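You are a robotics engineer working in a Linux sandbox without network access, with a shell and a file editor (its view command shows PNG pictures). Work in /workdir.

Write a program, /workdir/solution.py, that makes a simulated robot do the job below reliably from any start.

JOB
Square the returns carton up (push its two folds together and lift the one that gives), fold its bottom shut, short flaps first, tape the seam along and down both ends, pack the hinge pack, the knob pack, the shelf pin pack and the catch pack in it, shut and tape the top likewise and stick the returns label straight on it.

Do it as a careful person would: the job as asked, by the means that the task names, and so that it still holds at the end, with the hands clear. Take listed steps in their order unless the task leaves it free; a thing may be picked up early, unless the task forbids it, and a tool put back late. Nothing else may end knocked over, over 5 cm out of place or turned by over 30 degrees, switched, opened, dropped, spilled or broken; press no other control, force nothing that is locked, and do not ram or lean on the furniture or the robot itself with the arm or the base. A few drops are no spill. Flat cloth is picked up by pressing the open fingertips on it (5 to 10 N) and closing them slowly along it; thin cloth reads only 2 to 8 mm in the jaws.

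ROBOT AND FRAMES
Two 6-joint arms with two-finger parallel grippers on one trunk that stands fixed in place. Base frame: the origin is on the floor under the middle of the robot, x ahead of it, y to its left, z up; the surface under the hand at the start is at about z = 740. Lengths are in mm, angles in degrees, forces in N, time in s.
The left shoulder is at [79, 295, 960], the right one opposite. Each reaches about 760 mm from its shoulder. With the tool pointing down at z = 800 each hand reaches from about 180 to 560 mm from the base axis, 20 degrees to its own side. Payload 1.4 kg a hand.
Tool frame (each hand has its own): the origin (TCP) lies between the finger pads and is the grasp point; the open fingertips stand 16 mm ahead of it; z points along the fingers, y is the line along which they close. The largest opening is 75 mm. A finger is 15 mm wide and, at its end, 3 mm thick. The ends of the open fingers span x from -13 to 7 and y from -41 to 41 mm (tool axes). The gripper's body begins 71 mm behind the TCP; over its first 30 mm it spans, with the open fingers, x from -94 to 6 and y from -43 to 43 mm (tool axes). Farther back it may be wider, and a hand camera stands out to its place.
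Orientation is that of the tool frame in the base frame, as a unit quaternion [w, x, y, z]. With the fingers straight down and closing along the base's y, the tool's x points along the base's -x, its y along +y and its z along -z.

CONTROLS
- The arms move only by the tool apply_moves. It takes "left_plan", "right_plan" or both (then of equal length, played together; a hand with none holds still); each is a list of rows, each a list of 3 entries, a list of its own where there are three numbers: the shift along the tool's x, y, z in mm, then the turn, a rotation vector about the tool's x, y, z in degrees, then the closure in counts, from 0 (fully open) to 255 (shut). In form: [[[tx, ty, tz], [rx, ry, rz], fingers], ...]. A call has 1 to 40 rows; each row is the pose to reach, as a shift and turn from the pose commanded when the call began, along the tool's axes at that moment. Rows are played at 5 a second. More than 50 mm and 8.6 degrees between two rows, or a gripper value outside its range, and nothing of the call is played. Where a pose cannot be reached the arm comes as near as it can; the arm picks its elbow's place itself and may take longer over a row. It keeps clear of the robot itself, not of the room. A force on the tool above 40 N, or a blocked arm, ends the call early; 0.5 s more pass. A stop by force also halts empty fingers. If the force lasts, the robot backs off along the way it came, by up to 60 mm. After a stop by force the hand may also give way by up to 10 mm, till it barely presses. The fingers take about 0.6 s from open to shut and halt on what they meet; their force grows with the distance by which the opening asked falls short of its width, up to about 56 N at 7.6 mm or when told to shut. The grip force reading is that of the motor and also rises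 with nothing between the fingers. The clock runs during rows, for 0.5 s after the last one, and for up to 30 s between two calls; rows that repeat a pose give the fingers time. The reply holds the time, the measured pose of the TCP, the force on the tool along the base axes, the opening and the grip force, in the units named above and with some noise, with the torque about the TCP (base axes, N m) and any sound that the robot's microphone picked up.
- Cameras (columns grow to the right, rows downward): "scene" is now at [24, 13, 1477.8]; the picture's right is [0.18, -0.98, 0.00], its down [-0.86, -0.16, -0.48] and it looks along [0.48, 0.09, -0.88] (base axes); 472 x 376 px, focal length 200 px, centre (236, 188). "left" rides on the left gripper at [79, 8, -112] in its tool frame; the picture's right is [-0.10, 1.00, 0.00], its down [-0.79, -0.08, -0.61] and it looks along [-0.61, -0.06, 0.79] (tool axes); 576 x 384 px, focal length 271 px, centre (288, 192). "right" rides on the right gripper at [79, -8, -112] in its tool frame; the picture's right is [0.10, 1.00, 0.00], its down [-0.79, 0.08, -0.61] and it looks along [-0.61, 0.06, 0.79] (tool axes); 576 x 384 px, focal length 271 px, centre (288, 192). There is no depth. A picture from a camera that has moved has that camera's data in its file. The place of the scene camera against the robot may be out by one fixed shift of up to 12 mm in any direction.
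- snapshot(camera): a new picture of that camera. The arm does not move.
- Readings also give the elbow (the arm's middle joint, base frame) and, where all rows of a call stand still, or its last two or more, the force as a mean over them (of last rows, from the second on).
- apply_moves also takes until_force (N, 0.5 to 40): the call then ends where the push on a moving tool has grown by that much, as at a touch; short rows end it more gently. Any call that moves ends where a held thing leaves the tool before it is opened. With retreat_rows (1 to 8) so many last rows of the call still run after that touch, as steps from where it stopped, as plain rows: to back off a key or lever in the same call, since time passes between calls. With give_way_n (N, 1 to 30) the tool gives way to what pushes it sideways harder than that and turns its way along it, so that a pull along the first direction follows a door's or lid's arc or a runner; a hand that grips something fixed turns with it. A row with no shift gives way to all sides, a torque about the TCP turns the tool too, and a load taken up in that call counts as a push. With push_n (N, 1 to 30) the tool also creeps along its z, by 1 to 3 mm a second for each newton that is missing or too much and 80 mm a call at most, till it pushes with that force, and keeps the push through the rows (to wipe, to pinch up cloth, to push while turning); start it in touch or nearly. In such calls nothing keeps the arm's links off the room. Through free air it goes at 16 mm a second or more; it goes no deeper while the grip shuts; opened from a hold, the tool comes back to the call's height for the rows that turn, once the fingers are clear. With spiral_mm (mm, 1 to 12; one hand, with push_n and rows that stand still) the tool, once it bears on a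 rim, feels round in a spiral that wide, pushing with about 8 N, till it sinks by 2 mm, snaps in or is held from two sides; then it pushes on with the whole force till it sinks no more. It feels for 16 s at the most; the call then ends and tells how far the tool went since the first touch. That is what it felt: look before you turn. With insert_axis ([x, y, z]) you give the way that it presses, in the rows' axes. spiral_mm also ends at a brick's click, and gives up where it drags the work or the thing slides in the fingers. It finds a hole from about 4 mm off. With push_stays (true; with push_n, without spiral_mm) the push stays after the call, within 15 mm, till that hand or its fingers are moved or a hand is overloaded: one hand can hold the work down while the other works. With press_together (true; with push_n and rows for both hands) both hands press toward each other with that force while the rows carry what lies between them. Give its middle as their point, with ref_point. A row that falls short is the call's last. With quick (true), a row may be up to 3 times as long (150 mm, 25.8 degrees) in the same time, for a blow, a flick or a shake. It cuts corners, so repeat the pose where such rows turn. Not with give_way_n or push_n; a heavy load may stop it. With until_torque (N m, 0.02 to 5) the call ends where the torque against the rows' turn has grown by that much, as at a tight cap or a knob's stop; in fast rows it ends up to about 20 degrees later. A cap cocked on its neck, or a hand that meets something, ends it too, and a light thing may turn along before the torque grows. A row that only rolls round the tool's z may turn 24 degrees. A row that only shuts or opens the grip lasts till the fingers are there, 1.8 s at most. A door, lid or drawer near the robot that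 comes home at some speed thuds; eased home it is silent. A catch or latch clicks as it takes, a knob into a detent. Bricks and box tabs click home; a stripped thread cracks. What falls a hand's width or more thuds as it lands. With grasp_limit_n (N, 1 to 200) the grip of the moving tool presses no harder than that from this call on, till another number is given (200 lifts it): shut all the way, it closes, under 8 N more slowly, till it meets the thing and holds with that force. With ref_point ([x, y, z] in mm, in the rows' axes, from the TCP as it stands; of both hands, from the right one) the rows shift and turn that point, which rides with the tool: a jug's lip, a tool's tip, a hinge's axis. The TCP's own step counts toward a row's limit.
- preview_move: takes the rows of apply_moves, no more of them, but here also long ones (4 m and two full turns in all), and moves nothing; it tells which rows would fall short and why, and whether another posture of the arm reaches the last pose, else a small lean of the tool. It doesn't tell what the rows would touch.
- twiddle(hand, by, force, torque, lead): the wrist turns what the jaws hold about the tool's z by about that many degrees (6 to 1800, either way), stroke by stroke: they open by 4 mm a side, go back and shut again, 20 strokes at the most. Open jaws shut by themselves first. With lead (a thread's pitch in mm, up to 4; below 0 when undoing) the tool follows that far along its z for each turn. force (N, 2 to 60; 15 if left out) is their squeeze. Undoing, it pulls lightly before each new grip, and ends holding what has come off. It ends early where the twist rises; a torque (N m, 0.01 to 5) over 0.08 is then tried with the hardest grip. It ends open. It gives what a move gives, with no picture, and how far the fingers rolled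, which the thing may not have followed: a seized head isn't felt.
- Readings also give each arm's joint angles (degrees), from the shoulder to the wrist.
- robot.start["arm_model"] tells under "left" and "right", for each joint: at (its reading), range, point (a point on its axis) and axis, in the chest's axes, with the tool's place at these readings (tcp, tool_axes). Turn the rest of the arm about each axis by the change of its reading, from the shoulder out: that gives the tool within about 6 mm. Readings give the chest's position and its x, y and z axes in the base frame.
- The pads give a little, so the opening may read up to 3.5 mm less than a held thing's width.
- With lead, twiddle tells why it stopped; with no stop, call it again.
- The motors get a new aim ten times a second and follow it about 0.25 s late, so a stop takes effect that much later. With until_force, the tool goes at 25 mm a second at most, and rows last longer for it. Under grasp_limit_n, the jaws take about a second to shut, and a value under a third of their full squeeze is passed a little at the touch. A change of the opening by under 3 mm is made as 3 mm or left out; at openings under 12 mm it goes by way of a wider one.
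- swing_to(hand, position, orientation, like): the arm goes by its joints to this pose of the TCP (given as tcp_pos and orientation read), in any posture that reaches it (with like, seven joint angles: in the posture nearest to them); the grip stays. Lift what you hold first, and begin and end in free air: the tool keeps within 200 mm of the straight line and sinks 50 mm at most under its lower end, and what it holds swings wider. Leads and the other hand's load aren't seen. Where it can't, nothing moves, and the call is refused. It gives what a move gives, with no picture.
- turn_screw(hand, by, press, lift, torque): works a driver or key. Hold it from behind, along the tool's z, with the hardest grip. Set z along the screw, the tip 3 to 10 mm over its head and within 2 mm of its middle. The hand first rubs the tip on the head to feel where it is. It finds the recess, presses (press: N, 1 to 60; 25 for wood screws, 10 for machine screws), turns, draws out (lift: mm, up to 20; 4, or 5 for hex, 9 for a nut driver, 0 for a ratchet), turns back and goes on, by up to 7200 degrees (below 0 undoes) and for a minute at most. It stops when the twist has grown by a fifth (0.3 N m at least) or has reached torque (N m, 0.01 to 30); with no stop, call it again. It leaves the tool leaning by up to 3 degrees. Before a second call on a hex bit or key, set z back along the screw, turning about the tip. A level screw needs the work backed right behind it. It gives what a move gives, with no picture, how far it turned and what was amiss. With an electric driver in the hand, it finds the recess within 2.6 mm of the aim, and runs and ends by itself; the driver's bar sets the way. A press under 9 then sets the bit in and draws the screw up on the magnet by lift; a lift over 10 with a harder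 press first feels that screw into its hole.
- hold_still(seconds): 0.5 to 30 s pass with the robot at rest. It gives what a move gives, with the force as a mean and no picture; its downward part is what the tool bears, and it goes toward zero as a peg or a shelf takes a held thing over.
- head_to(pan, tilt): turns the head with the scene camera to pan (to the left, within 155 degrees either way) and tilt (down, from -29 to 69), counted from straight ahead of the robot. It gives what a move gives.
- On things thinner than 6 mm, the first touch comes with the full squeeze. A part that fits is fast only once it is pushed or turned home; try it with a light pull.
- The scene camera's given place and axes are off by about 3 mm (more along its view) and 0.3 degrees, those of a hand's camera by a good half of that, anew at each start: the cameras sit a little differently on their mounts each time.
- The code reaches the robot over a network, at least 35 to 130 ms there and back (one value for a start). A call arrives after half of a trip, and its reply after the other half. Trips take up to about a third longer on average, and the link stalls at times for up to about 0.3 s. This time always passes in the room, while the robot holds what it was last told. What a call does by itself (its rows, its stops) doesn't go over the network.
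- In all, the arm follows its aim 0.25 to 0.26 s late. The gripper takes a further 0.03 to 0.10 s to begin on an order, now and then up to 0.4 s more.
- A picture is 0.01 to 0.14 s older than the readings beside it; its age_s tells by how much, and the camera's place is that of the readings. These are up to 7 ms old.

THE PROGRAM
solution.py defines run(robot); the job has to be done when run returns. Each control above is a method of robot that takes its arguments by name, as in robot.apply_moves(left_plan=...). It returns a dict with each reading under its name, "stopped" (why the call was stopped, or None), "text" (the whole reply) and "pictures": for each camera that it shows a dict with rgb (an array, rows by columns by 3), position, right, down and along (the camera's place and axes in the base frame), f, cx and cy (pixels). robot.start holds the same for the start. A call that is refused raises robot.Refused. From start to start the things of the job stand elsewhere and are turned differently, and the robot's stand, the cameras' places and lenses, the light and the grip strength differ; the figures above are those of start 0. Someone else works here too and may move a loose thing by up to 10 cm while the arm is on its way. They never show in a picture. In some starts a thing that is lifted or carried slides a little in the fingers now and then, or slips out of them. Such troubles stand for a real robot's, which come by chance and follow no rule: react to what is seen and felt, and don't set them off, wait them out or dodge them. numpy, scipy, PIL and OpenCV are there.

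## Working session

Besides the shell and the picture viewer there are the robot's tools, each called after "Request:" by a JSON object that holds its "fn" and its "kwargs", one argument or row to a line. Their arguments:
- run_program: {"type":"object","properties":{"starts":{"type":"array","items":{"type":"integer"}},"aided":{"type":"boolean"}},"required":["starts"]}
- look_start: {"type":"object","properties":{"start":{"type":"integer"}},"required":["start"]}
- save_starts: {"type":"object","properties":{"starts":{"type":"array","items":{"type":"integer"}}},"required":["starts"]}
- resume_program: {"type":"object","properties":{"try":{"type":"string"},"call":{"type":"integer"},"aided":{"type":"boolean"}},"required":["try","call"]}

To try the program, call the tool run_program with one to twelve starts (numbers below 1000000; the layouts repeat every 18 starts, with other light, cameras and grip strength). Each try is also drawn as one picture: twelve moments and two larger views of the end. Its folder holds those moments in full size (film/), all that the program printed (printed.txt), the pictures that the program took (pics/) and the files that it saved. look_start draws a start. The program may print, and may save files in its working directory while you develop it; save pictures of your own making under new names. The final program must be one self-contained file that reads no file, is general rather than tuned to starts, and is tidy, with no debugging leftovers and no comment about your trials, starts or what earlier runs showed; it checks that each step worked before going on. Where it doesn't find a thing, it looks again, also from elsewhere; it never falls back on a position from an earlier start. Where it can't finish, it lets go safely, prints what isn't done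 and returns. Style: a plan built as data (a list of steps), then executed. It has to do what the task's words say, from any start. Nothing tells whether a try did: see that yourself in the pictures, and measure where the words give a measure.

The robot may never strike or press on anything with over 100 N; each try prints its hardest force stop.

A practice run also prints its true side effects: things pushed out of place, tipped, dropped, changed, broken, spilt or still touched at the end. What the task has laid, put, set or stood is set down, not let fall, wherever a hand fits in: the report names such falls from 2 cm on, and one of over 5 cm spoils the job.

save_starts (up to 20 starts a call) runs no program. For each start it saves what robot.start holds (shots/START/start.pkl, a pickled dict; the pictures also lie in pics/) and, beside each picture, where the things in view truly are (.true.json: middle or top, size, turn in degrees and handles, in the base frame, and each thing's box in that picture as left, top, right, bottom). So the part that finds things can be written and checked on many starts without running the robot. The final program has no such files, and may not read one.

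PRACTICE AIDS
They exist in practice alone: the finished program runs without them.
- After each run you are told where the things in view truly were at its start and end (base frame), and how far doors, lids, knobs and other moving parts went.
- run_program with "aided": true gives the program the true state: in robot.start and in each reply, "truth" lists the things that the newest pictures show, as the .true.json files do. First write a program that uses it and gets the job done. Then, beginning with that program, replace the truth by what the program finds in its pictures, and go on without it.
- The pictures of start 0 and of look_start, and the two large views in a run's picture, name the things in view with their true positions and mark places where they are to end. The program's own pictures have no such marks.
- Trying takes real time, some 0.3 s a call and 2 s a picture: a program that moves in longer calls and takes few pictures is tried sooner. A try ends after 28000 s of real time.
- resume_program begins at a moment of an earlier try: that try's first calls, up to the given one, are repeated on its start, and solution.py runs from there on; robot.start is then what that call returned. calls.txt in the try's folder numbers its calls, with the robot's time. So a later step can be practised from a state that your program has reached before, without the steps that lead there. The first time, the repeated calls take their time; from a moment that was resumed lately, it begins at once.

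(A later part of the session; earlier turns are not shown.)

```bash
cd /workdir; cat src/f_see.py src/g_fit.py src/h_look.py
```

```text
from e_plan import *


# ---------------------------------------------------------------- pictures

DIRECTIONS = 12
OPPONENTS = np.float32([[0.33, 1.2, 0], [0.33, -1.2, 1], [0.33, 0, -1]])


def shades(rgb):
    return np.log(np.float32(rgb) + 12) @ OPPONENTS


def nudged(pose, change):
    """The pose after a shift and a turn along its own axes."""
    return pose @ Pose(change[:3], from_rotvec(change[3:]))


class Picture:
    """A picture, where its camera truly was, and which of its pixels the robot hides."""

    def __init__(self, shot, camera, rig):
        self.rgb, self.camera, self.f = shot["rgb"], camera, shot["f"]
        self.centre = vec(shot["cx"], shot["cy"]) - 0.5
        told = np.column_stack([shot["right"], shot["down"], shot["along"]])
        self.told = Pose(shot["position"], Rotation.from_matrix(told).as_matrix())
        self.hand = dict(zip(HANDS, rig.hands)).get(camera)
        if self.hand:
            self.q = self.hand.posture() - self.hand.offset
            self.mount = self.hand.nominal.forward(self.hand.q).inv() @ self.told
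        self.pose = nudged(self.hand.pose() @ self.mount if self.hand else self.told, rig.lenses[camera])
        self.tint = rig.tints[camera]
        self.clear = np.ones(self.rgb.shape[:2], np.uint8)
        self.hide(TRUNK[0].balls(60), 5)
        for hand in rig.hands:
            for balls in hand.arm.parts(hand.posture(), hand.gap):
                self.hide(balls, 3 if hand is self.hand else 10)

    def project(self, points):
        seen = (points - self.pose.p) @ self.pose.R
        return self.centre + self.f * seen[..., :2] / np.maximum(seen[..., 2:], 1e-3)

    def hide(self, balls, margin):
        ring = self.pose.R @ rot(Z, np.arange(0, 360, 45)) @ X
        points = (balls[:, None, :3] + ring * (1.1 * balls[:, None, 3:] + margin)).reshape(-1, 3)
        points = points[(points - self.pose.p) @ self.pose.R[:, 2] > 12]
        if len(points):
            cv2.fillConvexPoly(self.clear, cv2.convexHull(self.project(points).astype(np.int32)), 0)

    def read(self, image, pixels, smooth=cv2.INTER_LINEAR):
        """The image's values at the pixels, and zero beyond its edges."""
        flat = np.clip(pixels, -9, 9999).astype(np.float32).reshape(-1, 2)
        rows = np.resize(flat, (len(flat) // 1000 + 1, 1000, 2))
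        values = cv2.remap(image, rows, None, smooth).reshape(rows.size // 2, -1)[:len(flat)]
        return values.reshape(pixels.shape[:-1] + image.shape[2:])

    def shows(self, pixels):
        return self.read(self.clear, pixels, cv2.INTER_NEAREST) > 0

    def colours(self, points):
        """Brightness, redness and yellowness at the points, counted from the table's, and which points are shown."""
        pixels = self.project(points)
        return shades(self.read(self.rgb, pixels)) - self.tint, self.shows(pixels)

    def halved(self):
        small = copy.copy(self)
        vars(small).pop("edges", None), vars(small).pop("wide_edges", None)
        small.rgb, small.clear = cv2.pyrDown(self.rgb), self.clear[::2, ::2].copy()
        small.f, small.centre = self.f / 2, self.centre / 2
        return small

    def coarse(self, point, size):
        """The picture shrunk till a pixel covers about that size at the point."""
        return self.halved.coarse(point, size) if 1.5 * norm(point - self.pose.p) < size * self.f else self

    def edges(self):
        """Thin lines along the picture's edges: one image for each direction, one below the other."""
        colours = np.sqrt(np.float32(self.rgb) + 20) @ OPPONENTS
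        across, along = np.mgrid[-5:6, -5:6][::-1]
        lines = []
        for angle in np.arange(DIRECTIONS) * 180 / DIRECTIONS:
            u, v = across * cosd(angle) + along * sind(angle), along * cosd(angle) - across * sind(angle)
            bell = np.exp(-u * u / 1.3 - v * v / 8)
            step = cv2.transform(cv2.filter2D(colours, -1, u * bell / (u * u * bell).sum()) ** 2, np.ones((1, 3)))
            step = np.log1p(step / (3 * np.median(step[::5, ::5]) + 1e-3))
            ridge = np.exp(-u * u / 8 - v * v / 1.3)
            lines.append(np.clip((step - cv2.filter2D(step, -1, ridge / ridge.sum())) * 250, 0, 255).astype(np.uint8))
        return np.vstack(lines)

    def wide_edges(self):
        """The same lines widened, counted from their mean, and zero where the robot is."""
        wide = cv2.GaussianBlur(cv2.dilate(self.edges, np.ones((2, 2))), (0, 0), 0.8).reshape(DIRECTIONS, *self.clear.shape)
        return ((wide - np.float32(wide.mean())) * self.clear / 2).astype(np.int16)


# ---------------------------------------------------------------- finding the arms' and cameras' errors

CELL, PATCH = 1.5, 44
MAP = np.stack(np.meshgrid(np.arange(130, 790, CELL), np.arange(-800, 560, CELL), TABLE, indexing="ij"), -1)[:, :, 0]


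def blurred(image, sigma, mask):
    return cv2.GaussianBlur(image * mask, (0, 0), sigma) / (cv2.GaussianBlur(mask, (0, 0), sigma) + 1e-4)


def grain(picture):
    """A map of the table's faint grain as the picture shows it; zero where it shows something else."""
    pixels = picture.project(MAP)
    shade = picture.read(np.log(picture.rgb.mean(axis=2, dtype=np.float32) + 10), pixels, cv2.INTER_CUBIC)
    steep = norm(MAP - picture.pose.p) < 2.6 * (picture.pose.p[2] - TABLE)
    mask = cv2.erode(np.float32(picture.shows(pixels) & steep), np.ones((5, 5)))
    for _ in range(2):
        detail = (blurred(shade, 0.8, mask) - blurred(shade, 4, mask)) * mask
        mask = mask * cv2.erode(np.float32(np.abs(detail) < 0.07), np.ones((7, 7)))
    return detail * mask / np.sqrt(blurred(detail ** 2, 8, mask) + 2e-5)


def matches(first, second, reach):
    """Patches of one map that are found in the other: both places, and how sharply each direction is fixed."""
    both = cv2.blur(np.float32(first != 0), (PATCH, PATCH)) * cv2.blur(np.float32(second != 0), (PATCH, PATCH))
    edge = PATCH // 2 + reach
    for row, column in np.argwhere(both[edge:-edge:24, edge:-edge:24] > 0.4) * 24 + edge:
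        patch = first[row - PATCH // 2:row + PATCH // 2, column - PATCH // 2:column + PATCH // 2]
        fit = cv2.matchTemplate(second[row - edge:row + edge, column - edge:column + edge], patch, cv2.TM_CCORR)
        fit /= PATCH ** 2
        a, b = np.unravel_index(fit.argmax(), fit.shape)
        if fit[a, b] < 0.25 or not (0 < a < 2 * reach and 0 < b < 2 * reach):
            continue
        top = fit[a - 1:a + 2, b - 1:b + 2]
        skew = (top[0, 2] + top[2, 0] - top[0, 0] - top[2, 2]) / 4
        bend = np.array([[top[:, 1] @ (-1, 2, -1), skew], [skew, top[1] @ (-1, 2, -1)]])
        if np.linalg.eigvalsh(bend)[0] > 1e-3:
            shift = np.linalg.solve(bend, vec(top[2, 1] - top[0, 1], top[1, 2] - top[1, 0]) / 2) + (a, b) - reach
            yield MAP[row, column], MAP[row, column] + CELL * vec(*shift, 0), np.linalg.cholesky(bend)


def calibrate(rig, pictures, covers):
    """Finds the errors of the trunk, arms and cameras with which the pictures agree on the table's bare grain."""
    bare = clearance(dots(MAP)[..., None, :], covers) > 32
    bases = [hand.arm.base for hand in rig.hands]
    lens, base, joints = [1.5] * 3 + [0.17] * 3, [4, 2, 1] + [0.2] * 3, [1, 1, 1, 1.5, 1.5, 2]
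    spread = np.array([[0, 0, 1, 0.1, 0.2, 0.8], [7] * 3 + [0.35] * 3] + [lens, base, joints] * 2
                      + [[0.05, 0.08, 0.06, 0.12, 0.12, 0.15]] * len(pictures))

    def poses(x):
        """Sets the errors in the rig, and returns where the cameras were by them."""
        trunk, rig.lenses["scene"], *errors = x.reshape(-1, 6) * spread
        for k, hand in enumerate(rig.hands):
            rig.lenses[hand.name], shift, hand.offset = errors[3 * k:3 * k + 3]
            hand.arm.base = nudged(Pose(960 * Z), trunk) @ nudged(bases[k] - 960 * Z, shift)
        return [nudged(p.hand.arm.forward(p.q + p.hand.offset + play) @ p.mount if p.hand else p.told,
                       rig.lenses[p.camera]) for p, play in zip(pictures, errors[6:])]

    def misfit(x):
        found = poses(x)
        seen = Pose([pose.p for pose in found], [pose.R for pose in found])[pairs]
        ways = spin(seen.R, rays)
        spots = seen.p[..., :2] + ways[..., :2] / ways[..., 2:] * (TABLE - seen.p[..., 2:])
        return ((spots[:, :1] - spots[:, 1:]) @ sharpness).ravel() * 5

    x = np.zeros(spread.size)
    for reach, scales in ((28, (30, 15, 8, 4, 3)), (12, (6, 3, 2)), (5, (2, 1.5, 1))):
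        maps = [grain(picture) * bare for picture in pictures]
        pairs, rays, sharpness = map(np.array, zip(*[
            ((i, j), (pictures[i].pose.inv() @ a, pictures[j].pose.inv() @ b), sharp)
            for i, j in itertools.combinations(range(len(maps)), 2) for a, b, sharp in matches(maps[i], maps[j], reach)]))
        start, before = x, misfit(x)
        slope = np.column_stack([misfit(x + 0.01 * step) - before for step in np.eye(len(x))]) / 0.01
        for scale in np.repeat(scales, 4):
            off = norm((before + slope @ (x - start)).reshape(-1, 2))
            weighted = slope.T * np.repeat(0.3 / (1 + (off / scale) ** 2) ** 2, 2)
            x = np.linalg.solve(weighted @ slope + np.eye(len(x)), weighted @ (slope @ start - before))
        for picture, pose in zip(pictures, poses(x)):
            picture.pose = pose
    for hand in rig.hands:
        hand.aim.pose = hand.pose()
from f_see import *


# ---------------------------------------------------------------- fitting shapes to pictures

@functools.cache
def prism(half, sides):
    """A block's faces (normals, distances), and points on its edges with the edges' directions and faces."""
    turns = np.arange(sides) * 360 / sides
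    normals = np.vstack([rot(Z, turns) @ X, Z, -Z])
    corners = rot(Z, turns + 180 / sides) @ X / cosd(180 / sides) * half
    up = Z * half[2]
    edges = [(corners[k] - up, corners[k] + up, k, (k + 1) % sides) for k in range(sides)]
    edges += [(corners[k - 1] + end * up, corners[k] + end * up, k, face)
              for k in range(sides) for end, face in ((1, sides), (-1, sides + 1))]
    marks = [(a + (b - a) * (k + 0.5) / count, unit(b - a), faces) for a, b, *faces in edges
             for count in [round(norm(b - a) / 9)] for k in range(count)]
    reach = (np.vstack([corners + up, corners - up]) @ normals.T).max(axis=0)
    return normals, reach, *map(np.array, zip(*marks))


def hidden(points, eye, block):
    """Whether the block lies between the eye and each point."""
    normals, reach = prism(tuple(block.half), block.sides)[:2]
    back = block.pose.inv()
    start, end = normals @ (back @ eye) - reach + 0.4, (back @ points) @ normals.T - reach + 0.4
    cut = start / (start - end + 1e-9)
    return np.where(start > end, cut, 0).max(axis=1) < np.where(start > end, 1, np.minimum(cut, 1)).min(axis=1)


def outline(blocks, picture, screens=()):
    """Points on the blocks' edges that the picture can show, the edges' directions, and each point's block."""
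    found = []
    for k, block in enumerate(blocks):
        normals, reach, points, ways, faces = prism(tuple(block.half), block.sides)
        facing = (normals @ (block.pose.inv() @ picture.pose.p) > reach)[faces]
        sharp = (normals[faces[:, 0]] * normals[faces[:, 1]]).sum(axis=1) < 0.5
        keep = (facing.sum(axis=1) == 1) | facing.all(axis=1) & sharp
        found.append((block.pose @ points[keep], ways[keep] @ block.pose.R.T, np.full(keep.sum(), k)))
    points, ways, owners = map(np.concatenate, zip(*found))
    keep = (points - picture.pose.p) @ picture.pose.R[:, 2] > 30
    for block in [*blocks, *screens]:
        keep[keep] = ~hidden(points[keep], picture.pose.p, block)
    points, ways = points[keep], ways[keep]
    along = picture.project(points + ways) - picture.project(points)
    return points, unit(along[:, ::-1] * (1, -1) + 1e-9), owners[keep]


def layers(across):
    """Which of a picture's edge images holds the edges that are square to each direction."""
    return np.round(heading(across) * DIRECTIONS / 180).astype(int) % DIRECTIONS


def search(blocks, picture, shifts, screens):
    """How much better than chance the picture shows the blocks' edges after each of the shifts along y and x."""
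    points, across, _ = outline(blocks, picture, screens)
    every = slice(None, None, 1 + len(points) // 150)
    lens = np.array([picture.f * X, picture.f * Y, Z]) + np.outer((*picture.centre, 0), Z)
    step, total = shifts[1] - shifts[0], np.zeros((len(shifts),) * 2, np.float32)
    for point, layer in zip(points[every], layers(across[every])):
        mapping = lens @ picture.pose.R.T @ np.column_stack([X * step, Y * step, point + shifts[0] * (X + Y) - picture.pose.p])
        total += cv2.warpPerspective(picture.wide_edges[layer], mapping, total.shape, flags=cv2.WARP_INVERSE_MAP)
    return total / (127 * (len(points[every]) + 10))


def refine(shape, spread, pictures, screens=(), widths=(5, 3, 1.5)):
    """Finds the numbers x, which are zero to within spread, with which the blocks shape(x) lie on the pictures' edges.

    Returns them, the share of the edges that is seen where it should be, and how well each number is fixed."""
    spread = np.array(spread, float)
    x, offsets = 0 * spread, np.linspace(-3, 3, 37)
    for width in widths:
        blocks = shape(x)
        moves = [[b.pose @ a.pose.inv() for a, b in zip(blocks, shape(x + 0.1 * step))] for step in np.eye(len(x))]
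        moves = Pose([[move.p for move in row] for row in moves], [[move.R for move in row] for row in moves])
        slopes, strengths = [], []
        for picture in pictures:
            picture = picture.coarse(blocks[0].pose.p, width / 2)
            points, across, owners = outline(blocks, picture, screens)
            pixels = picture.project(points)
            size = np.hypot(0.6, width * picture.f / norm(points - picture.pose.p))[:, None]
            probes = pixels[:, None] + across[:, None] * (size * offsets)[..., None]
            shown = picture.shows(probes)
            strength = picture.read(picture.edges, probes + np.outer(layers(across), (0, len(picture.rgb)))[:, None])
            slope = ((picture.project(moves[:, owners] @ points) - pixels) * across).sum(axis=-1).T / 0.1
            slopes.append((slope / size)[shown[:, 12:25].all(axis=1)])
            strengths.append(((strength / 255) ** 2 * shown * size)[shown[:, 12:25].all(axis=1)])
        slopes, strengths = np.vstack(slopes), np.vstack(strengths)
        change = 0 * x
        for _ in range(12):
            votes = strengths * np.exp(-0.5 * (offsets - (slopes @ change)[:, None]) ** 2)
            votes /= votes.sum(axis=1, keepdims=True) + 1
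            firmness = 0.3 * slopes.T * votes.sum(axis=1) @ slopes + np.diag(spread ** -2.0)
            change = np.linalg.solve(firmness, 0.3 * slopes.T @ votes @ offsets - x / spread ** 2)
        x = x + change
    return x, votes.sum() / (len(votes) + 5), np.sqrt(np.diag(np.linalg.inv(firmness)))


def likeness(picture, points, colour):
    """How nearly the picture shows the colour at each point, and which points it shows."""
    found, shown = picture.colours(points)
    return np.exp(-(((found - colour) / (0.7, 0.16, 0.16)) ** 2).sum(axis=-1)) * shown, shown


def peaks(score, count):
    """The rows and columns of the highest summits."""
    summits = np.where(score == ndimage.maximum_filter(score, 11), score, -np.inf)
    return np.unravel_index(np.argsort(-summits, axis=None)[:count], score.shape)


def spots_of(thing, pictures, table, others, count):
    """The places on the table, clear of the other blocks, that show most of the thing's colour."""
    places = MAP[::4, ::4] + Z * ((thing.pose @ thing.mark)[2] - TABLE)
    found, shown = np.sum([likeness(picture, places, thing.colour) for picture in pictures], axis=0)
    free = (clearance(dots(places)[..., None, :], others) > 10) & (table.gaps(dots(MAP[::4, ::4])) < 1)
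    score = cv2.GaussianBlur(found / (shown + 0.5) * free, (0, 0), min(12, norm(thing.parts[0].half) / 16)) * free
    return places[peaks(score, count)]


def best_views(thing, pictures, count):
    points = np.vstack([block.balls(50)[:, :3] for block in thing.looks()])
    return sorted(pictures, key=lambda p: -p.shows(p.project(points)).mean() ** 2 * np.sqrt(
        p.f / max(300, norm(p.pose.p - thing.pose.p))))[:count]


def fit(thing, pictures, screens):
    """The thing moved onto the edges near it, and how surely the pictures show it there."""
    x, share, _ = refine(lambda x: thing.changed(x).looks(), thing.spread, pictures, screens)
    thing = thing.changed(x)
    if thing.colour:
        points = thing.balls(12)[:, :3]
        found, shown = np.sum([likeness(picture, points, thing.colour) for picture in pictures], axis=(0, 2))
        share *= min(1, 0.3 + found / (shown + 1) / 0.04)
    return thing, share


def hunt(thing, pictures, screens, spots, reach, views=3):
    """Looks for the thing with its mark within reach of one of the spots."""
    size = max(norm(block.pose.p - thing.pose @ thing.mark) + norm(block.half) for block in thing.looks())
    step, turn = 3.0 if size < 150 else 5.0, thing.turn
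    shifts, options = np.arange(-reach, reach + 1, step), []
    for spot in spots:
        mark = vec(*spot[:2], (thing.pose @ thing.mark)[2])
        chosen = [picture.coarse(mark, step) for picture in
                  best_views(thing.at(placed(thing.mark, mark, thing.pose.R)), pictures, views)]
        for angle in np.linspace(-turn, turn, 1 + 2 * math.ceil(math.radians(turn) * size / (2.5 * step))):
            twin = thing.at(placed(thing.mark, mark, rot(Z, angle) @ thing.pose.R))
            score = sum(search(twin.looks(), picture, shifts, screens) for picture in chosen)
            options += [(score[row, column], twin.at(twin.pose + (shifts[column], shifts[row], 0)))
                        for row, column in zip(*peaks(score, 3))]
    tried = []
    for _, twin in sorted(options, key=lambda option: -option[0]):
        if len(tried) < 3 + len(spots) and all(max(twin.pose.distance(other.pose)) > 15 for other in tried):
            tried.append(twin)
    return max((fit(twin, best_views(twin, pictures, 2 * views), screens) for twin in tried), key=lambda option: option[1])
from g_fit import *


# ---------------------------------------------------------------- looking

# Postures from which the hands' cameras see the table in overlapping views, with all joints well apart.
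VIEWS = {"left": [(57, 29, 93, 76, 126, 49), (-7, -35, 135, 50, 63, 75), (-7, -32, 146, 46, 55, 90),
                  (38, 39, 102, -21, 42, 96), (40, 49, 55, 70, 40, -2), (50, 46, 63, 70, 110, -85),
                  (52, 7, 135, -21, 99, -103)],
         "right": [(38, 35, 75, 48, 44, 33), (-50, 6, 148, 22, 20, 102), (-84, -2, 137, 21, 45, 107),
                   (15, 27, 97, 77, 137, 39), (78, -35, 145, 74, 150, -40), (42, 15, 116, 23, 75, -105),
                   (-8, 4, 111, 63, 80, -23)]}
CAMERA, SIGHT = vec(79, 0, -113), unit((-0.3, 0, 0.95))

PACKS = {"hinge pack": ((85, 52, 40), (-0.6, -0.41, -0.52)), "knob pack": ((70, 50, 38), (-0.6, -0.55, 0)),
         "shelf pin pack": ((80, 45, 30), (-0.6, 0.6, -0.16)), "catch pack": ((65, 50, 35), (-0.5, 0.39, 0.27))}


class Unseen(Thing):
    """The space that the hands keep out of while the things on the table are not known."""
    parts = [box((450, 0, 780), (600, 1800, 76)), box((630, -150, 873), (200, 700, 280)),
             box((400, 450, 1100), (1200, 100, 900))]


class Eyes(Bench):
    """Finds the things and keeps track of them."""

    def __init__(self, robot):
        super().__init__(robot)
        self.table, self.leaflet = Table("table", Pose(Z * TABLE)), Leaflet("leaflet", level(0, 0, TABLE + 133, -90))
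        self.carton, self.feeder = Carton("carton"), Feeder("label feeder", Pose(Z * (TABLE + 37)))
        self.gun = Gun("tape gun", Pose(Z * (TABLE + 29)))
        self.packs = {name: Pack(name, *looks) for name, looks in PACKS.items()}

    def picture(self, camera):
        return Picture(self.robot.snapshot(camera=camera)["pictures"][camera], camera, self)

    def pictures_of(self, thing):
        """New pictures from the scene camera and from each hand's camera that has the thing in view."""
        rays = [hand.pose().inv() @ thing.balls(60)[:, :3] - CAMERA for hand in self.hands]
        return [self.picture("scene")] + [self.picture(hand.name) for hand, ray in zip(self.hands, rays)
                                          if np.mean((unit(ray) @ SIGHT > 0.8) & (norm(ray) < 520)) > 0.15]

    def screens(self, thing):
        return [block for other in self.things if other not in (thing, self.table) for block in other.looks()]

    def aside(self, *hands):
        """Takes the hands high up, out of the scene camera's view."""
        for hand in hands or self.hands:
            pose = hand.arm.forward(vec(0, -30, 75, 60, 90, 0))
            if max(hand.aim.pose.distance(pose)) > 5:
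                self.travel(hand, pose, rest=0)

    def tour(self):
        """Pictures of the whole table from the hands' cameras, and last from the scene camera."""
        pictures, unseen = [], Unseen("unseen", Pose())
        self.things.append(unseen)
        self.aside(self.right)
        for hand in self.hands:
            for view in VIEWS[hand.name]:
                pose = hand.arm.forward(vec(*view))
                if clearance(hand.outline(pose, 75), self.blocks()) > 4:
                    self.travel(hand, pose, None if hand.thing else 75)
                    pictures.append(self.picture(hand.name))
            self.aside(hand)
        self.things.remove(unseen)
        return pictures + [self.picture("scene")]

    def find(self, thing, pictures):
        """Searches the whole table for the thing. True if the pictures surely show it."""
        others = self.screens(thing)
        if thing.colour:
            spots = spots_of(thing, pictures, self.table.looks()[0], others, 3)
            found, share = hunt(thing, pictures, others, spots, 20 + 0.6 * norm(thing.parts[0].half))
        else:
            found, share = hunt(thing, pictures[-1:], others, [(500, -180)], 300)
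            found, share = fit(found, best_views(found, pictures, 6), others)
        return self.accept(thing, found, share, pictures)

    def accept(self, thing, found, share, pictures):
        if share > thing.sure:
            vars(thing).update(vars(found))
        return share > thing.sure

    def survey(self):
        self.robot.head_to(pan=-10, tilt=62)
        self.things = []
        pictures = self.tour()
        for camera, tint in self.tints.items():
            seen = [picture.colours(MAP[40:300:6, 120:780:6]) for picture in pictures if picture.camera == camera]
            tint += np.median(np.vstack([colours[shown] for colours, shown in seen]), axis=0)
        self.find(self.carton, pictures[-1:])
        calibrate(self, pictures, self.carton.blocks())
        for thing in (self.table, self.carton, self.leaflet, self.feeder, self.gun, *self.packs.values()):
            if not self.find(thing, pictures):
                raise Failure(f"the {thing.name} is not to be seen")
            self.things.append(thing)

    def glance(self, thing):
        """Corrects the thing's pose from new pictures, with the hands where they are. True if it is seen."""
        pictures = self.pictures_of(thing)
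        return self.accept(thing, *fit(thing, pictures, self.screens(thing)), pictures)

    def look(self, thing):
        """Finds the thing anew: at its place, near it, and at last from elsewhere. Returns how it has moved."""
        before, pictures, screens = thing.pose, self.pictures_of(thing), self.screens(thing)
        if not (self.accept(thing, *fit(thing, pictures, screens), pictures)
                or self.accept(thing, *hunt(thing, pictures, screens, [thing.pose @ thing.mark], 125), pictures)):
            self.aside()
            if not (self.find(thing, [self.picture("scene")]) or self.find(thing, self.tour())):
                raise Failure(f"the {thing.name} is not to be seen")
            raise Moved(f"the {thing.name} had to be looked for")
        return thing.pose @ before.inv()

    def confirm(self, thing, *poses):
        """The poses, which were planned for the thing, adjusted to where it is now."""
        before = thing.pose
        change = self.look(thing)
        shift, turn = before.distance(thing.pose)
        if shift > 12 or turn > 8:
            raise Moved(f"the {thing.name} has moved")
        return [change @ pose for pose in poses]

    def check_grip(self, hand):
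        """Finds how the held thing sits in the jaws. Returns by how many mm and degrees it has slipped."""
        thing, tool, before = hand.thing, hand.pose(), hand.grip
        pictures, screens = self.pictures_of(thing), self.screens(thing)
        options = []
        for along, out, pitch in [(0, 0, 0), *itertools.product((-12, 0, 12), (0, 12), (-16, 0, 16))]:
            def held(x):
                return thing.at(nudged(tool, x + (along, 0, out, 0, pitch, 0)) @ before.inv())

            x, share, _ = refine(lambda x: held(x).looks(), (8, 3, 8, 2, 8, 3), pictures, screens, (8, 5, 3, 1.5))
            options.append((share, held(x)))
            if share > 0.75:
                break
        share, found = max(options, key=lambda option: option[0])
        if self.accept(thing, found, share, pictures):
            hand.hold(thing, thing.pose.inv() @ tool)
        return before.distance(hand.grip)
```

```bash
cd /workdir; sed -n 1,380p src/i_steps.py
```

```text
from h_look import *


# ---------------------------------------------------------------- the steps of the job

def leaning(toward, deg, side):
    """The tool points down, its tip leaning toward a direction; the fingers close along side."""
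    return axes(-Z * cosd(deg) + unit(toward) * sind(deg), side)


def attitudes():
    """Tool orientations all over the lower hemisphere and a little beyond."""
    ways = [(lean, swing, roll) for lean in range(0, 101, 10)
            for swing in np.linspace(0, 360, max(1, round(30 * sind(lean))), endpoint=False)
            for roll in range(0, 360, 15)]
    lean, swing, roll = np.array(ways).T
    return rot(Z, swing) @ rot(Y, -lean) @ rot(Z, roll - swing) @ DOWN


ATTITUDES = attitudes()
RAMP, RAMP_POINT = unit((1, 0, 1)), vec(-31, 0, -6)
TIP_CORNERS = np.array([(x, y, 16.0) for x in (-8, 7) for y in (-3, 3)])


def touching(spot, normal, R):
    """Tool poses that put the shut fingertips on a spot of a face."""
    depth = -(((TIP_CORNERS - TIP) @ np.swapaxes(R, -1, -2)) @ normal).min(axis=-1)
    return placed(TIP, spot + depth[..., None] * normal, R)


def slant(R, normal):
    """The angle between the fingers and the way into a face."""
    return np.degrees(np.arccos(np.clip(-R[..., 2] @ normal, -1, 1)))


FINGER_EDGES = np.vstack([line((a, y * 3, 16), (b, y * 14, -20), 13) for a, b in ((-8, -45), (7, 9)) for y in (1, -1)])


def press(flap, angle, reach=58.0):
    """Poses, their costs and the force with which shut fingers push on a flap's face, or hook over its edge."""
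    points = (FINGER_EDGES - TIP) @ np.swapaxes(flap.R.T @ ATTITUDES, -1, -2)
    over = points[..., 0] < Carton.FLAP - reach
    depth = -np.where(over, points[..., 2], 0).min(axis=1)
    good = (depth < 28) & (slant(ATTITUDES, flap.R[:, 2]) < 115)
    R, depth = ATTITUDES[good], depth[good]
    poses = placed(TIP, flap @ (vec(reach, 0, 2) + depth[:, None] * Z), R)
    force = -flap.R[:, 2] * np.interp(angle, (0, 40), (100, 320)) / reach
    return poses, slant(R, flap.R[:, 2]) ** 2 / 400, force


def wedge(flap, angle):
    """The same for the slanted backs of the fingers bearing down on its edge, which pins the carton to the table."""
    inward = flap.R[:, 0] * sind(angle) - flap.R[:, 2] * cosd(angle)
    ramp, best = ATTITUDES @ RAMP, min(22, 72 - angle)
    slope = atan2d(ramp[:, 2], ramp @ inward)
    good = (np.abs(slope - best) < 10) & (ramp @ inward > 0.6)
    R, ramp, slope = ATTITUDES[good], ramp[good], slope[good, None]
    normal = Z * cosd(slope) - inward * sind(slope)
    edge = flap @ (X * Carton.FLAP) + Z * Carton.FLAP * (1 - cosd(min(angle, 0)))
    lift = 9 * np.abs((R[..., 1] * normal).sum(-1, keepdims=True)) + 1
    cost = (slope[:, 0] - best) ** 2 / 20 + 20 * (ramp @ flap.R[:, 1]) ** 2 + 20 * R[:, 2, 1] ** 2
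    return placed(RAMP_POINT, edge + normal * lift, R), cost, inward * 1.6 - Z * 3.5


def rest_angle(folded):
    """Where a flap springs back to."""
    return 0.65 * (folded - 15)


def fold_stop(off, up=0, force=0):
    """The left fingers as a stop for the flat carton's fold that stays down, in the frame of the table under it."""
    back = vec(-1, -3, 16)
    return Way(placed(back, (-190 - off, 0, 0.5 + up), leaning(X, 35, -X)), 0, X * force, back)


def fold_lift(angle, off=0, up=0, force=0, down=0):
    """The right fingers as they push the other fold and lift it through the angle."""
    edge, spot = vec(-1, 7.5, 16), vec(30 + off + 160 * cosd(angle), 0, 3.5 + up + 160 * sind(angle))
    push = -force * vec(cosd(0.42 * angle), 0, sind(0.42 * angle)) - Z * down
    return Way(placed(edge, spot, leaning(-X, np.interp(angle, (20, 88), (35, 15)), -X)), 9, push, edge)


def gun_grip(facing, lean):
    """The tool's pose on the gun's handle, with the camera toward the roll or away from it."""
    return Pose(vec(-68, -18.5, -2) + np.multiply.outer(facing, 16 * X), rot(Y, -lean) @ rot(Z, 180 * facing) @ DOWN)


WORK_GRIP = gun_grip(1, 5)


def at_roller(s, z, tilt):
    """The gun's pose on the carton that has the roller at s along the seam and at height z, the handle tilted ahead."""
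    return placed(Gun.ROLLER, (s, 0, z), rot(Y, -tilt) @ np.column_stack([-Z, X, -Y]))


# Where each pack goes (along and across the seam), the end it is held by, the tool's lean on it, and its tilt.
SLOTS = {"hinge pack": (56, 40, -1, 12, 24), "knob pack": (-34, 43, 1, -7, 24),
         "shelf pin pack": (57, -23, -1, 13, 0), "catch pack": (-28, -23, 1, -4, -2)}


WORK_SPACE = box((420, -200, 800), (300, 500, 300))
FLAT = box((0, 0, 12), (384, 268, 0)).balls(20)


class Job(Eyes):
    home = None

    def crowding(self, balls, *without):
        """The cost of each set of balls for coming close to the things on the table."""
        return strain(90, clearance(balls, self.blocks(self.table, *without)) - 4)

    def overhang(self, points):
        """The cost of each point for lying near the table's edge."""
        top = self.table.looks()[0]
        return strain(90, (top.half - np.abs(top.pose.inv() @ points))[..., :2].min(axis=-1))

    def both_to(self, poses, gap=0):
        if clearance(self.left.outline(poses[self.left], gap), [], self.right.outline()) < 30:
            self.aside(self.right)
        self.travel(self.left, poses[self.left], gap, rest=0)
        self.travel(self.right, poses[self.right], gap)

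    # ------------------------------------------------------------ picking and placing

    def pick(self, hand, thing, pose):
        self.travel(hand, pose + Z * 60, min(75, thing.width + 28))
        pose, = self.confirm(thing, pose)
        self.go(hand, pose + Z * 60, pose + Z * 25, pose, step=11, rest=2)
        self.go(hand, Way(gap=0), rest=3, grasp_limit_n=thing.squeeze)
        if abs(hand.gap + 2 - thing.width) > 6:
            raise Failure(f"the {hand.name} hand has missed the {thing.name}")
        thing.rest = thing.pose
        hand.hold(thing, thing.pose.inv() @ pose)
        self.go(hand, pose + Z * 20, pose + Z * 60, step=11, rest=2)
        return self.check_grip(hand)

    def release(self, hand, path):
        """Lowers the held thing along the path of tool poses, lets go of it, and goes back."""
        thing = hand.thing
        self.go(hand, *path[:-1], path[-1] + Z * 8, step=10, rest=1)
        hand.let_go()
        thing.pose = path[-1] @ hand.grip.inv()
        self.go(hand, path[-1], step=3, rest=2)
        self.go(hand, Way(gap=thing.width + 8 + 20 * (thing is self.gun)), rest=3, grasp_limit_n=200)
        self.go(hand, *path[-2::-1], step=14, rest=1)

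    def put(self, hand, place):
        self.travel(hand, place @ hand.grip + Z * 55)
        self.check_grip(hand)
        self.release(hand, [place @ hand.grip + Z * 55, place @ hand.grip])

    # ------------------------------------------------------------ the tape gun

    def move_gun(self, places, cost):
        """Lays the gun at the best of the places."""
        gun, best = self.gun, np.argsort(cost)[:60]
        index, facing, lean = grid(best, (0, 1), (0, 10, 20))
        index, grips = index.astype(int), gun_grip(facing, np.where(facing, 5, 25) + lean)
        stages = [Stage(poses @ grips, (cost[index] + lean / 5) / 2, self.blocks(gun), 50, shifts=[Z * 60])
                  for poses in (gun.pose, places[index])]
        hand, (start, end) = self.plan_grip(stages, "move the tape gun", [self.right])
        place = end @ start.inv() @ gun.pose
        self.pick(hand, gun, start)
        self.put(hand, place)
        self.look(gun)
        if max(gun.pose.distance(place)) > 15:
            raise Failure("the tape gun does not lie where it should")

    def park_gun(self):
        """Lays the gun clear of the work, and turned so that it can be taken up for taping."""
        gun = self.gun
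        self.home = self.home or gun.pose
        x, y, yaw = grid(range(280, 600, 10), range(-720, -440, 10), range(-130, 71, 10))
        places = level(x, y, gun.pose.p[2], yaw)
        cost = self.overhang(places @ gun.balance + Z) + self.overhang(places @ gun.balance - 20 * X)
        cost += ((x - 350) ** 2 + (y + 640) ** 2) / 3000
        cost += np.maximum(0, 130 - WORK_SPACE.gaps(carried(places, gun.at(Pose()).balls(60))).min(axis=1)) ** 2 / 400
        cost = rate(self.right, [Stage(places @ WORK_GRIP, cost, self.blocks(gun), 50, shifts=[Z * 60],
                                       load=gun.at(WORK_GRIP.inv() + Z * -10).balls(60))])
        self.move_gun(places, cost)

    def return_gun(self):
        self.move_gun(self.home[None], np.zeros(1))

    # ------------------------------------------------------------ squaring

    def flat_place(self):
        """The frame of the table under the flat carton."""
        return level(*self.carton.pose.p[:2], TABLE, self.carton.pose.yaw)

    def squaring_place(self, *without):
        """The best place to square the flat carton and to stand it up from, and its cost."""
        now, blocks = self.flat_place(), self.blocks(self.carton, *without)
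        x, y, yaw = np.column_stack([(*now.p[:2], now.yaw), grid(range(370, 461, 10), range(-320, -139, 10), range(-102, -81, 4))])
        places = level(x, y, TABLE, yaw)
        cost = (x - 415) ** 2 / 200 + (y + 200) ** 2 / 600 + (yaw + 92) ** 2 / 30 + 8 * (np.arange(len(x)) > 0)
        cost += np.maximum(0, 400 - x + 2 * (yaw + 90)) ** 2 / 6
        cost += self.crowding(carried(places, FLAT), self.carton, *without) + self.overhang(places @ (-70 * Y))
        for hand, ways in ((self.right, [fold_lift(2, 10, 10), fold_lift(86), fold_lift(136, 12)]),
                           (self.left, [fold_stop(14, 10), fold_stop(-12, 10), fold_stop(48, 160)])):
            cost = rate(hand, [Stage(places @ way.pose, cost / 3, blocks, way.gap) for way in ways])
        return places[cost.argmin()], cost.min()

    def make_room(self):
        """Moves packs to the left as long as they hinder the squaring."""
        packs = list(self.packs.values())
        ideal, least = self.squaring_place(*packs)
        while packs and self.squaring_place()[1] > least + 25:
            packs.sort(key=lambda pack: -norm(pack.pose.p - ideal @ (-150 * X)))
            x, y, yaw = grid(range(280, 541, 20), range(140, 381, 20), range(-90, 90, 30))
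            places = level(x, y, packs[-1].pose.p[2], yaw)
            self.carry(packs.pop(), places, (x - 380) ** 2 / 2000 + (y - 220) ** 2 / 2000)

    def slide_way(self, goal):
        """The flat carton's next place on its way to the goal, clear of the other things."""
        now = self.flat_place()
        x, y, yaw = np.column_stack([(*goal.p[:2], goal.yaw), grid(range(340, 481, 20), range(-320, -99, 20), now.yaw + np.arange(-45, 46, 15))])
        vias, cost = level(x, y, TABLE, yaw), np.zeros(len(x))
        wanted = min(12, clearance(carried(now, FLAT), self.blocks(self.table, self.carton)) - 1)
        for end in (now, goal):
            shift, turn = end.p - vias.p, wrap(end.yaw - yaw)
            cost += np.hypot(norm(shift), 2 * turn) + 10 * (norm(shift) > 1)
            for part in np.linspace(0, 1, 7)[:-1]:
                balls = carried(Pose(vias.p + part * shift, rot(Z, yaw + part * turn)), FLAT)
                cost += 30 * np.maximum(0, wanted - clearance(balls, self.blocks(self.table, self.carton)))
        cost[np.hypot(norm(vias.p - now.p), 2 * wrap(yaw - now.yaw)) < 25] += 1e4
        via = vias[cost.argmin()] if cost.min() < 1e4 else goal
        return now.toward(via, min(1, 45 / (now.distance(via)[1] + 1e-6)))

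    def slide(self, press=6.0):
        """Slides the flat carton under both hands' fingertips to where there is room to square it."""
        self.look(self.carton)
        for _ in range(7):
            now, (goal, cost) = self.flat_place(), self.squaring_place()
            if cost >= 1e3:
                raise Failure("there is no room to square the carton up")
            if max(now.distance(goal)) < 1:
                return
            end = self.slide_way(goal)
            frames = [now.toward(end, part) for part in np.linspace(0, 1, 4)]
            across = frames[1].R.T @ Y
            spot = across / np.abs(across / (150, 100, 1)).max()
            R, paths = ATTITUDES[slant(ATTITUDES, Z) < 40], {}
            for hand in self.hands:
                stages = [Stage(touching(frame @ (12 * Z - hand.arm.side * spot), Z, R), slant(R, Z) ** 2 / 300,
                                self.blocks(self.carton), shifts=[Z * 40]) for frame in frames]
                paths[hand] = self.plan(hand, stages, "slide the carton", smooth=4)
            self.both_to({hand: path[0] + Z * 40 for hand, path in paths.items()})
            self.confirm(self.carton)
            self.move({hand: [path[0] + Z * 10, Way(path[0], push=-press * Z, at=TIP)] for hand, path in paths.items()},
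                      step=8, rest=2)
            self.move({hand: [Way(pose, push=3 * unit((pose @ TIP) - (path[0] @ TIP)) - press * Z, at=TIP) for pose in path[1:]]
                       for hand, path in paths.items()}, step=8, rest=2)
            self.move({hand: [Way(path[-1]), path[-1] + Z * 50] for hand, path in paths.items()}, step=12, rest=1)
            self.carton.pose = end @ now.inv() @ self.carton.pose
            self.look(self.carton)
        raise Failure("the flat carton does not slide")

    def square(self, shift=12):
        """Pushes the two folds together, lifts the one that gives, and bends it beyond square so that it stays."""
        left, right, carton = self.left, self.right, self.carton

        def play(stops, lifts, **options):
            self.move({hand: [way.within(place) for way in ways] for hand, ways in ((left, stops), (right, lifts)) if ways},
                      **options)

        place = self.flat_place()
        self.travel(left, place @ fold_stop(12, 60).pose, 0, rest=0)
        self.travel(right, place @ fold_lift(2, 10, 60).pose, 9)
        place, = self.confirm(carton, place)
        play([fold_stop(12, 25)], [fold_lift(2, 10, 25)], rest=2)
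        play([fold_stop(12), fold_stop(-4), fold_stop(0, 0, 9)],
             [fold_lift(2, 10, -4), fold_lift(2, -4, -4), fold_lift(2, 0, -4, 9)], step=4, rest=2)
        for angle, force in ((8, 14), (8, 22), (14, 18), (25, 13), (40, 9), (55, 6), (70, 5), (86, 4)):
            play([fold_stop(0, 0, 0.9 * force)], [fold_lift(angle, 0, 0, force)], step=6, rest=1)
            self.watch(angle)
        play([fold_stop(-shift, 0, 3)] * 3,
             [fold_lift(86, shift, 0, 4), fold_lift(95, shift, -1, 3, 1), fold_lift(105, shift, -2, 2, 4)], step=10, rest=1)
        play([fold_stop(25 - shift, 5), fold_stop(60 - shift, 160), fold_stop(120 - shift, 200)], None)
        play(None, [fold_lift(angle, shift, -2, 0, 5) for angle in np.linspace(105, 136, 6)], step=8, rest=10)
        self.watch(136)
        play(None, [fold_lift(angle, shift, -1) for angle in np.linspace(136, 100, 7)]
             + [fold_lift(90, shift, 4), fold_lift(80, shift, 8), fold_lift(70, shift, 15), fold_lift(70, shift + 15, 60)],
             step=10, rest=1)
        carton.pose, carton.lean = place @ Pose((shift - 78, 0, 84), rot(X, 90)), 0
        carton.spread = (8, 8, 5, 2, 12, 5, 5, 5, 5)
        self.look(carton)
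        if abs(carton.lean) > 35:
            raise Failure("the carton has not stayed square")

    # ------------------------------------------------------------ turning and moving the carton

    def work_place(self, height):
        """Where the standing carton can be folded and taped."""
        x, y, yaw = grid(range(400, 451, 10), range(-220, -99, 10), range(-94, -69, 4))
        places = level(x, y, TABLE + height, yaw)
        cost = (x - 430) ** 2 / 100 + (y + 122) ** 2 / 300 + (yaw + 85) ** 2 / 20
        cost += self.crowding(carried(places, box((0, 15, 40 - height / 2), (260, 220, 80 + height)).balls(30)), self.carton)
        stations = (165, -14, 3), (126, 65, 3), (-10, 64, 30), (-80, 63, 84), (-126, -20, 85), (-175, 10, 40)
        stages = [Stage(places @ at_roller(*station) @ WORK_GRIP, cost / 6, self.blocks(self.carton, self.table), 20,
                        shifts=[-18 * X], load=self.gun.at(WORK_GRIP.inv()).balls(40)) for station in stations]
        return places[rate(self.right, stages).argmin()]

    def stand_up(self):
        """Takes the lying carton by the flap on top of its bottom end and stands it with that end up."""
        carton, key, goal = self.carton, (1, Carton.LONG, 1), self.work_place(134)
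        hinge, yaw = carton.pose.inv() @ carton.flap(*key).p, carton.pose.yaw
        start, foot = carton.pose @ hinge, goal @ (0, -82, -134)
        first, along, slew, side = grid((0, 10, 20, 30), range(-60, 61, 20), range(-70, 71, 10), (1, -1))
        path = [(placed(hinge, point, rot(Z, yaw) @ rot(X, 90 - angle)), bend) for point, angle, bend in (
            (start + Z * 8, 2, -first), (start + Z * 50, 17, -0.7 * first), (vec(*start[:2], TABLE + 250), 45, -0.4 * first - 3))]
        path += [(goal.turned(goal.R[:, 0], tilt, foot) + Z * up, bend)
                 for tilt, up, bend in ((14, 24, -15), (13, 2, -15), (7, 0, -11), (0, 0, -6))]
        grips = placed(TIP, (Carton.FLAP - 24) * X + along[:, None] * Y, rot(Z, slew) @ axes(-X, side[:, None] * Z))
        stages = [Stage(twin.flap(*key, bend) @ grips, 0, self.blocks(carton) + twin.blocks(key), leeway=8)
                  for pose, bend in path for twin in [carton.at(pose)]]
        beside = stages[0].poses + Z * (start[2] - stages[0].poses.p[:, 2:])
        stages = [Stage(beside + carton.pose.R[:, 2] * 42, 0, self.blocks(), 54),
                  Stage(beside, first ** 2 / 60 + along ** 2 / 300 + slew ** 2 / 600, self.blocks(), 54, leeway=8), *stages,
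                  Stage(stages[-1].poses + Z * 60, 0, self.blocks(carton) + carton.at(goal).blocks(), 40)]
        self.aside()
        hand, poses = self.plan_grip(stages, "stand the carton up")
        self.travel(hand, poses[0], 54)
        poses[1:4] = self.confirm(carton, *poses[1:4])
        self.go(hand, poses[1], step=12, rest=2)
        self.go(hand, Way(gap=24), Way(poses[2], 0), step=6, rest=4)
        self.watch("pinched")
        hand.weight, hand.weight_at = 1.9, np.zeros(3)
        self.go(hand, *poses[3:6], step=14, turn=5, rest=3)
        self.watch("up")
        hand.let_go()
        for pose in poses[6:9]:
            self.go(hand, pose, step=6, turn=4, rest=2)
            self.watch("down")
        self.go(hand, Way(gap=40), rest=4)
        self.go(hand, poses[9], step=15, rest=1)
        carton.pose = goal
        carton.fold(Carton.SHORT, 0), carton.fold(Carton.LONG, 0)
        self.look(carton)

    def plan_turn(self, goal, air=24.0, squeeze=12.0):
        """Paths on which the fingertips take the carton by its end walls and turn it a quarter on, to the goal.

        The left hand's two spread fingertips turn it; the right hand's shut ones are the pivot."""
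        left, right, carton = self.left, self.right, self.carton
        start, axis, gap = carton.pose, vec(0, 0, -8), 50
        corners = start.inv() @ carton.balls(1000)[:, :3]
        frames = []
        for part, lifted in ((0, 0), (0, 1), (0.25, 1), (0.5, 1), (0.75, 1), (1, 1), (1, 0)):
            frame = start.toward(goal, part, axis)
            frames.append(frame + Z * (TABLE + air - (frame @ corners)[:, 2].min()) * lifted)
        if max(self.crowding(carton.at(frame).balls(), carton) for frame in frames[2:]) >= 1e3:
            raise Failure("there is no room to turn the carton over")
        scenes = [self.blocks(carton) + carton.at(frame).blocks() for frame in frames]

        def stages(sign, R, cost, gap, rigid):
            for k, (frame, blocks) in enumerate(zip(frames, scenes)):
                out, turned = sign * frame.R[:, 0], (frame.R if rigid else rot(Z, frame.yaw)) @ R
                yield Stage(touching(frame @ (axis + X * sign * 114), out, turned), cost, blocks, gap,
                            shifts=[out * 25] * (k in (0, len(frames) - 1)))

        lean = np.arange(-45, 46, 5)
        drives = [list(stages(-1, rot(X, roll) @ axes(X, Y) @ rot(Y, lean), lean ** 2 / 100, gap, True))
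                  for roll in range(0, 360, 15)]
        drive = self.plan(left, min(drives, key=lambda option: choose(left, option)[1]), "turn the carton over")
        R = rot(Z, -start.yaw) @ ATTITUDES
        R = R[slant(R, X) < 55]
        pivot = self.plan(right, list(stages(1, R, slant(R, X) ** 2 / 100, 0, False)), "turn the carton over", smooth=6)
        return {hand: [Way(pose, gap, -sign * squeeze * frame.R[:, 0], TIP) for pose, frame in zip(poses, frames)]
                for hand, poses, gap, sign in ((left, drive, gap, -1), (right, pivot, 0, 1))}

    def turn(self, goal):
        carton, paths = self.carton, self.plan_turn(goal)

        def loose(index, *offs):
            return {hand: [Way(path[index].pose - unit(path[index].push) * off, at=TIP) for off in offs]
                    for hand, path in paths.items()}

        for hand, ways in loose(0, 25).items():
            self.travel(hand, ways[0].pose, paths[hand][0].gap, rest=1)
```

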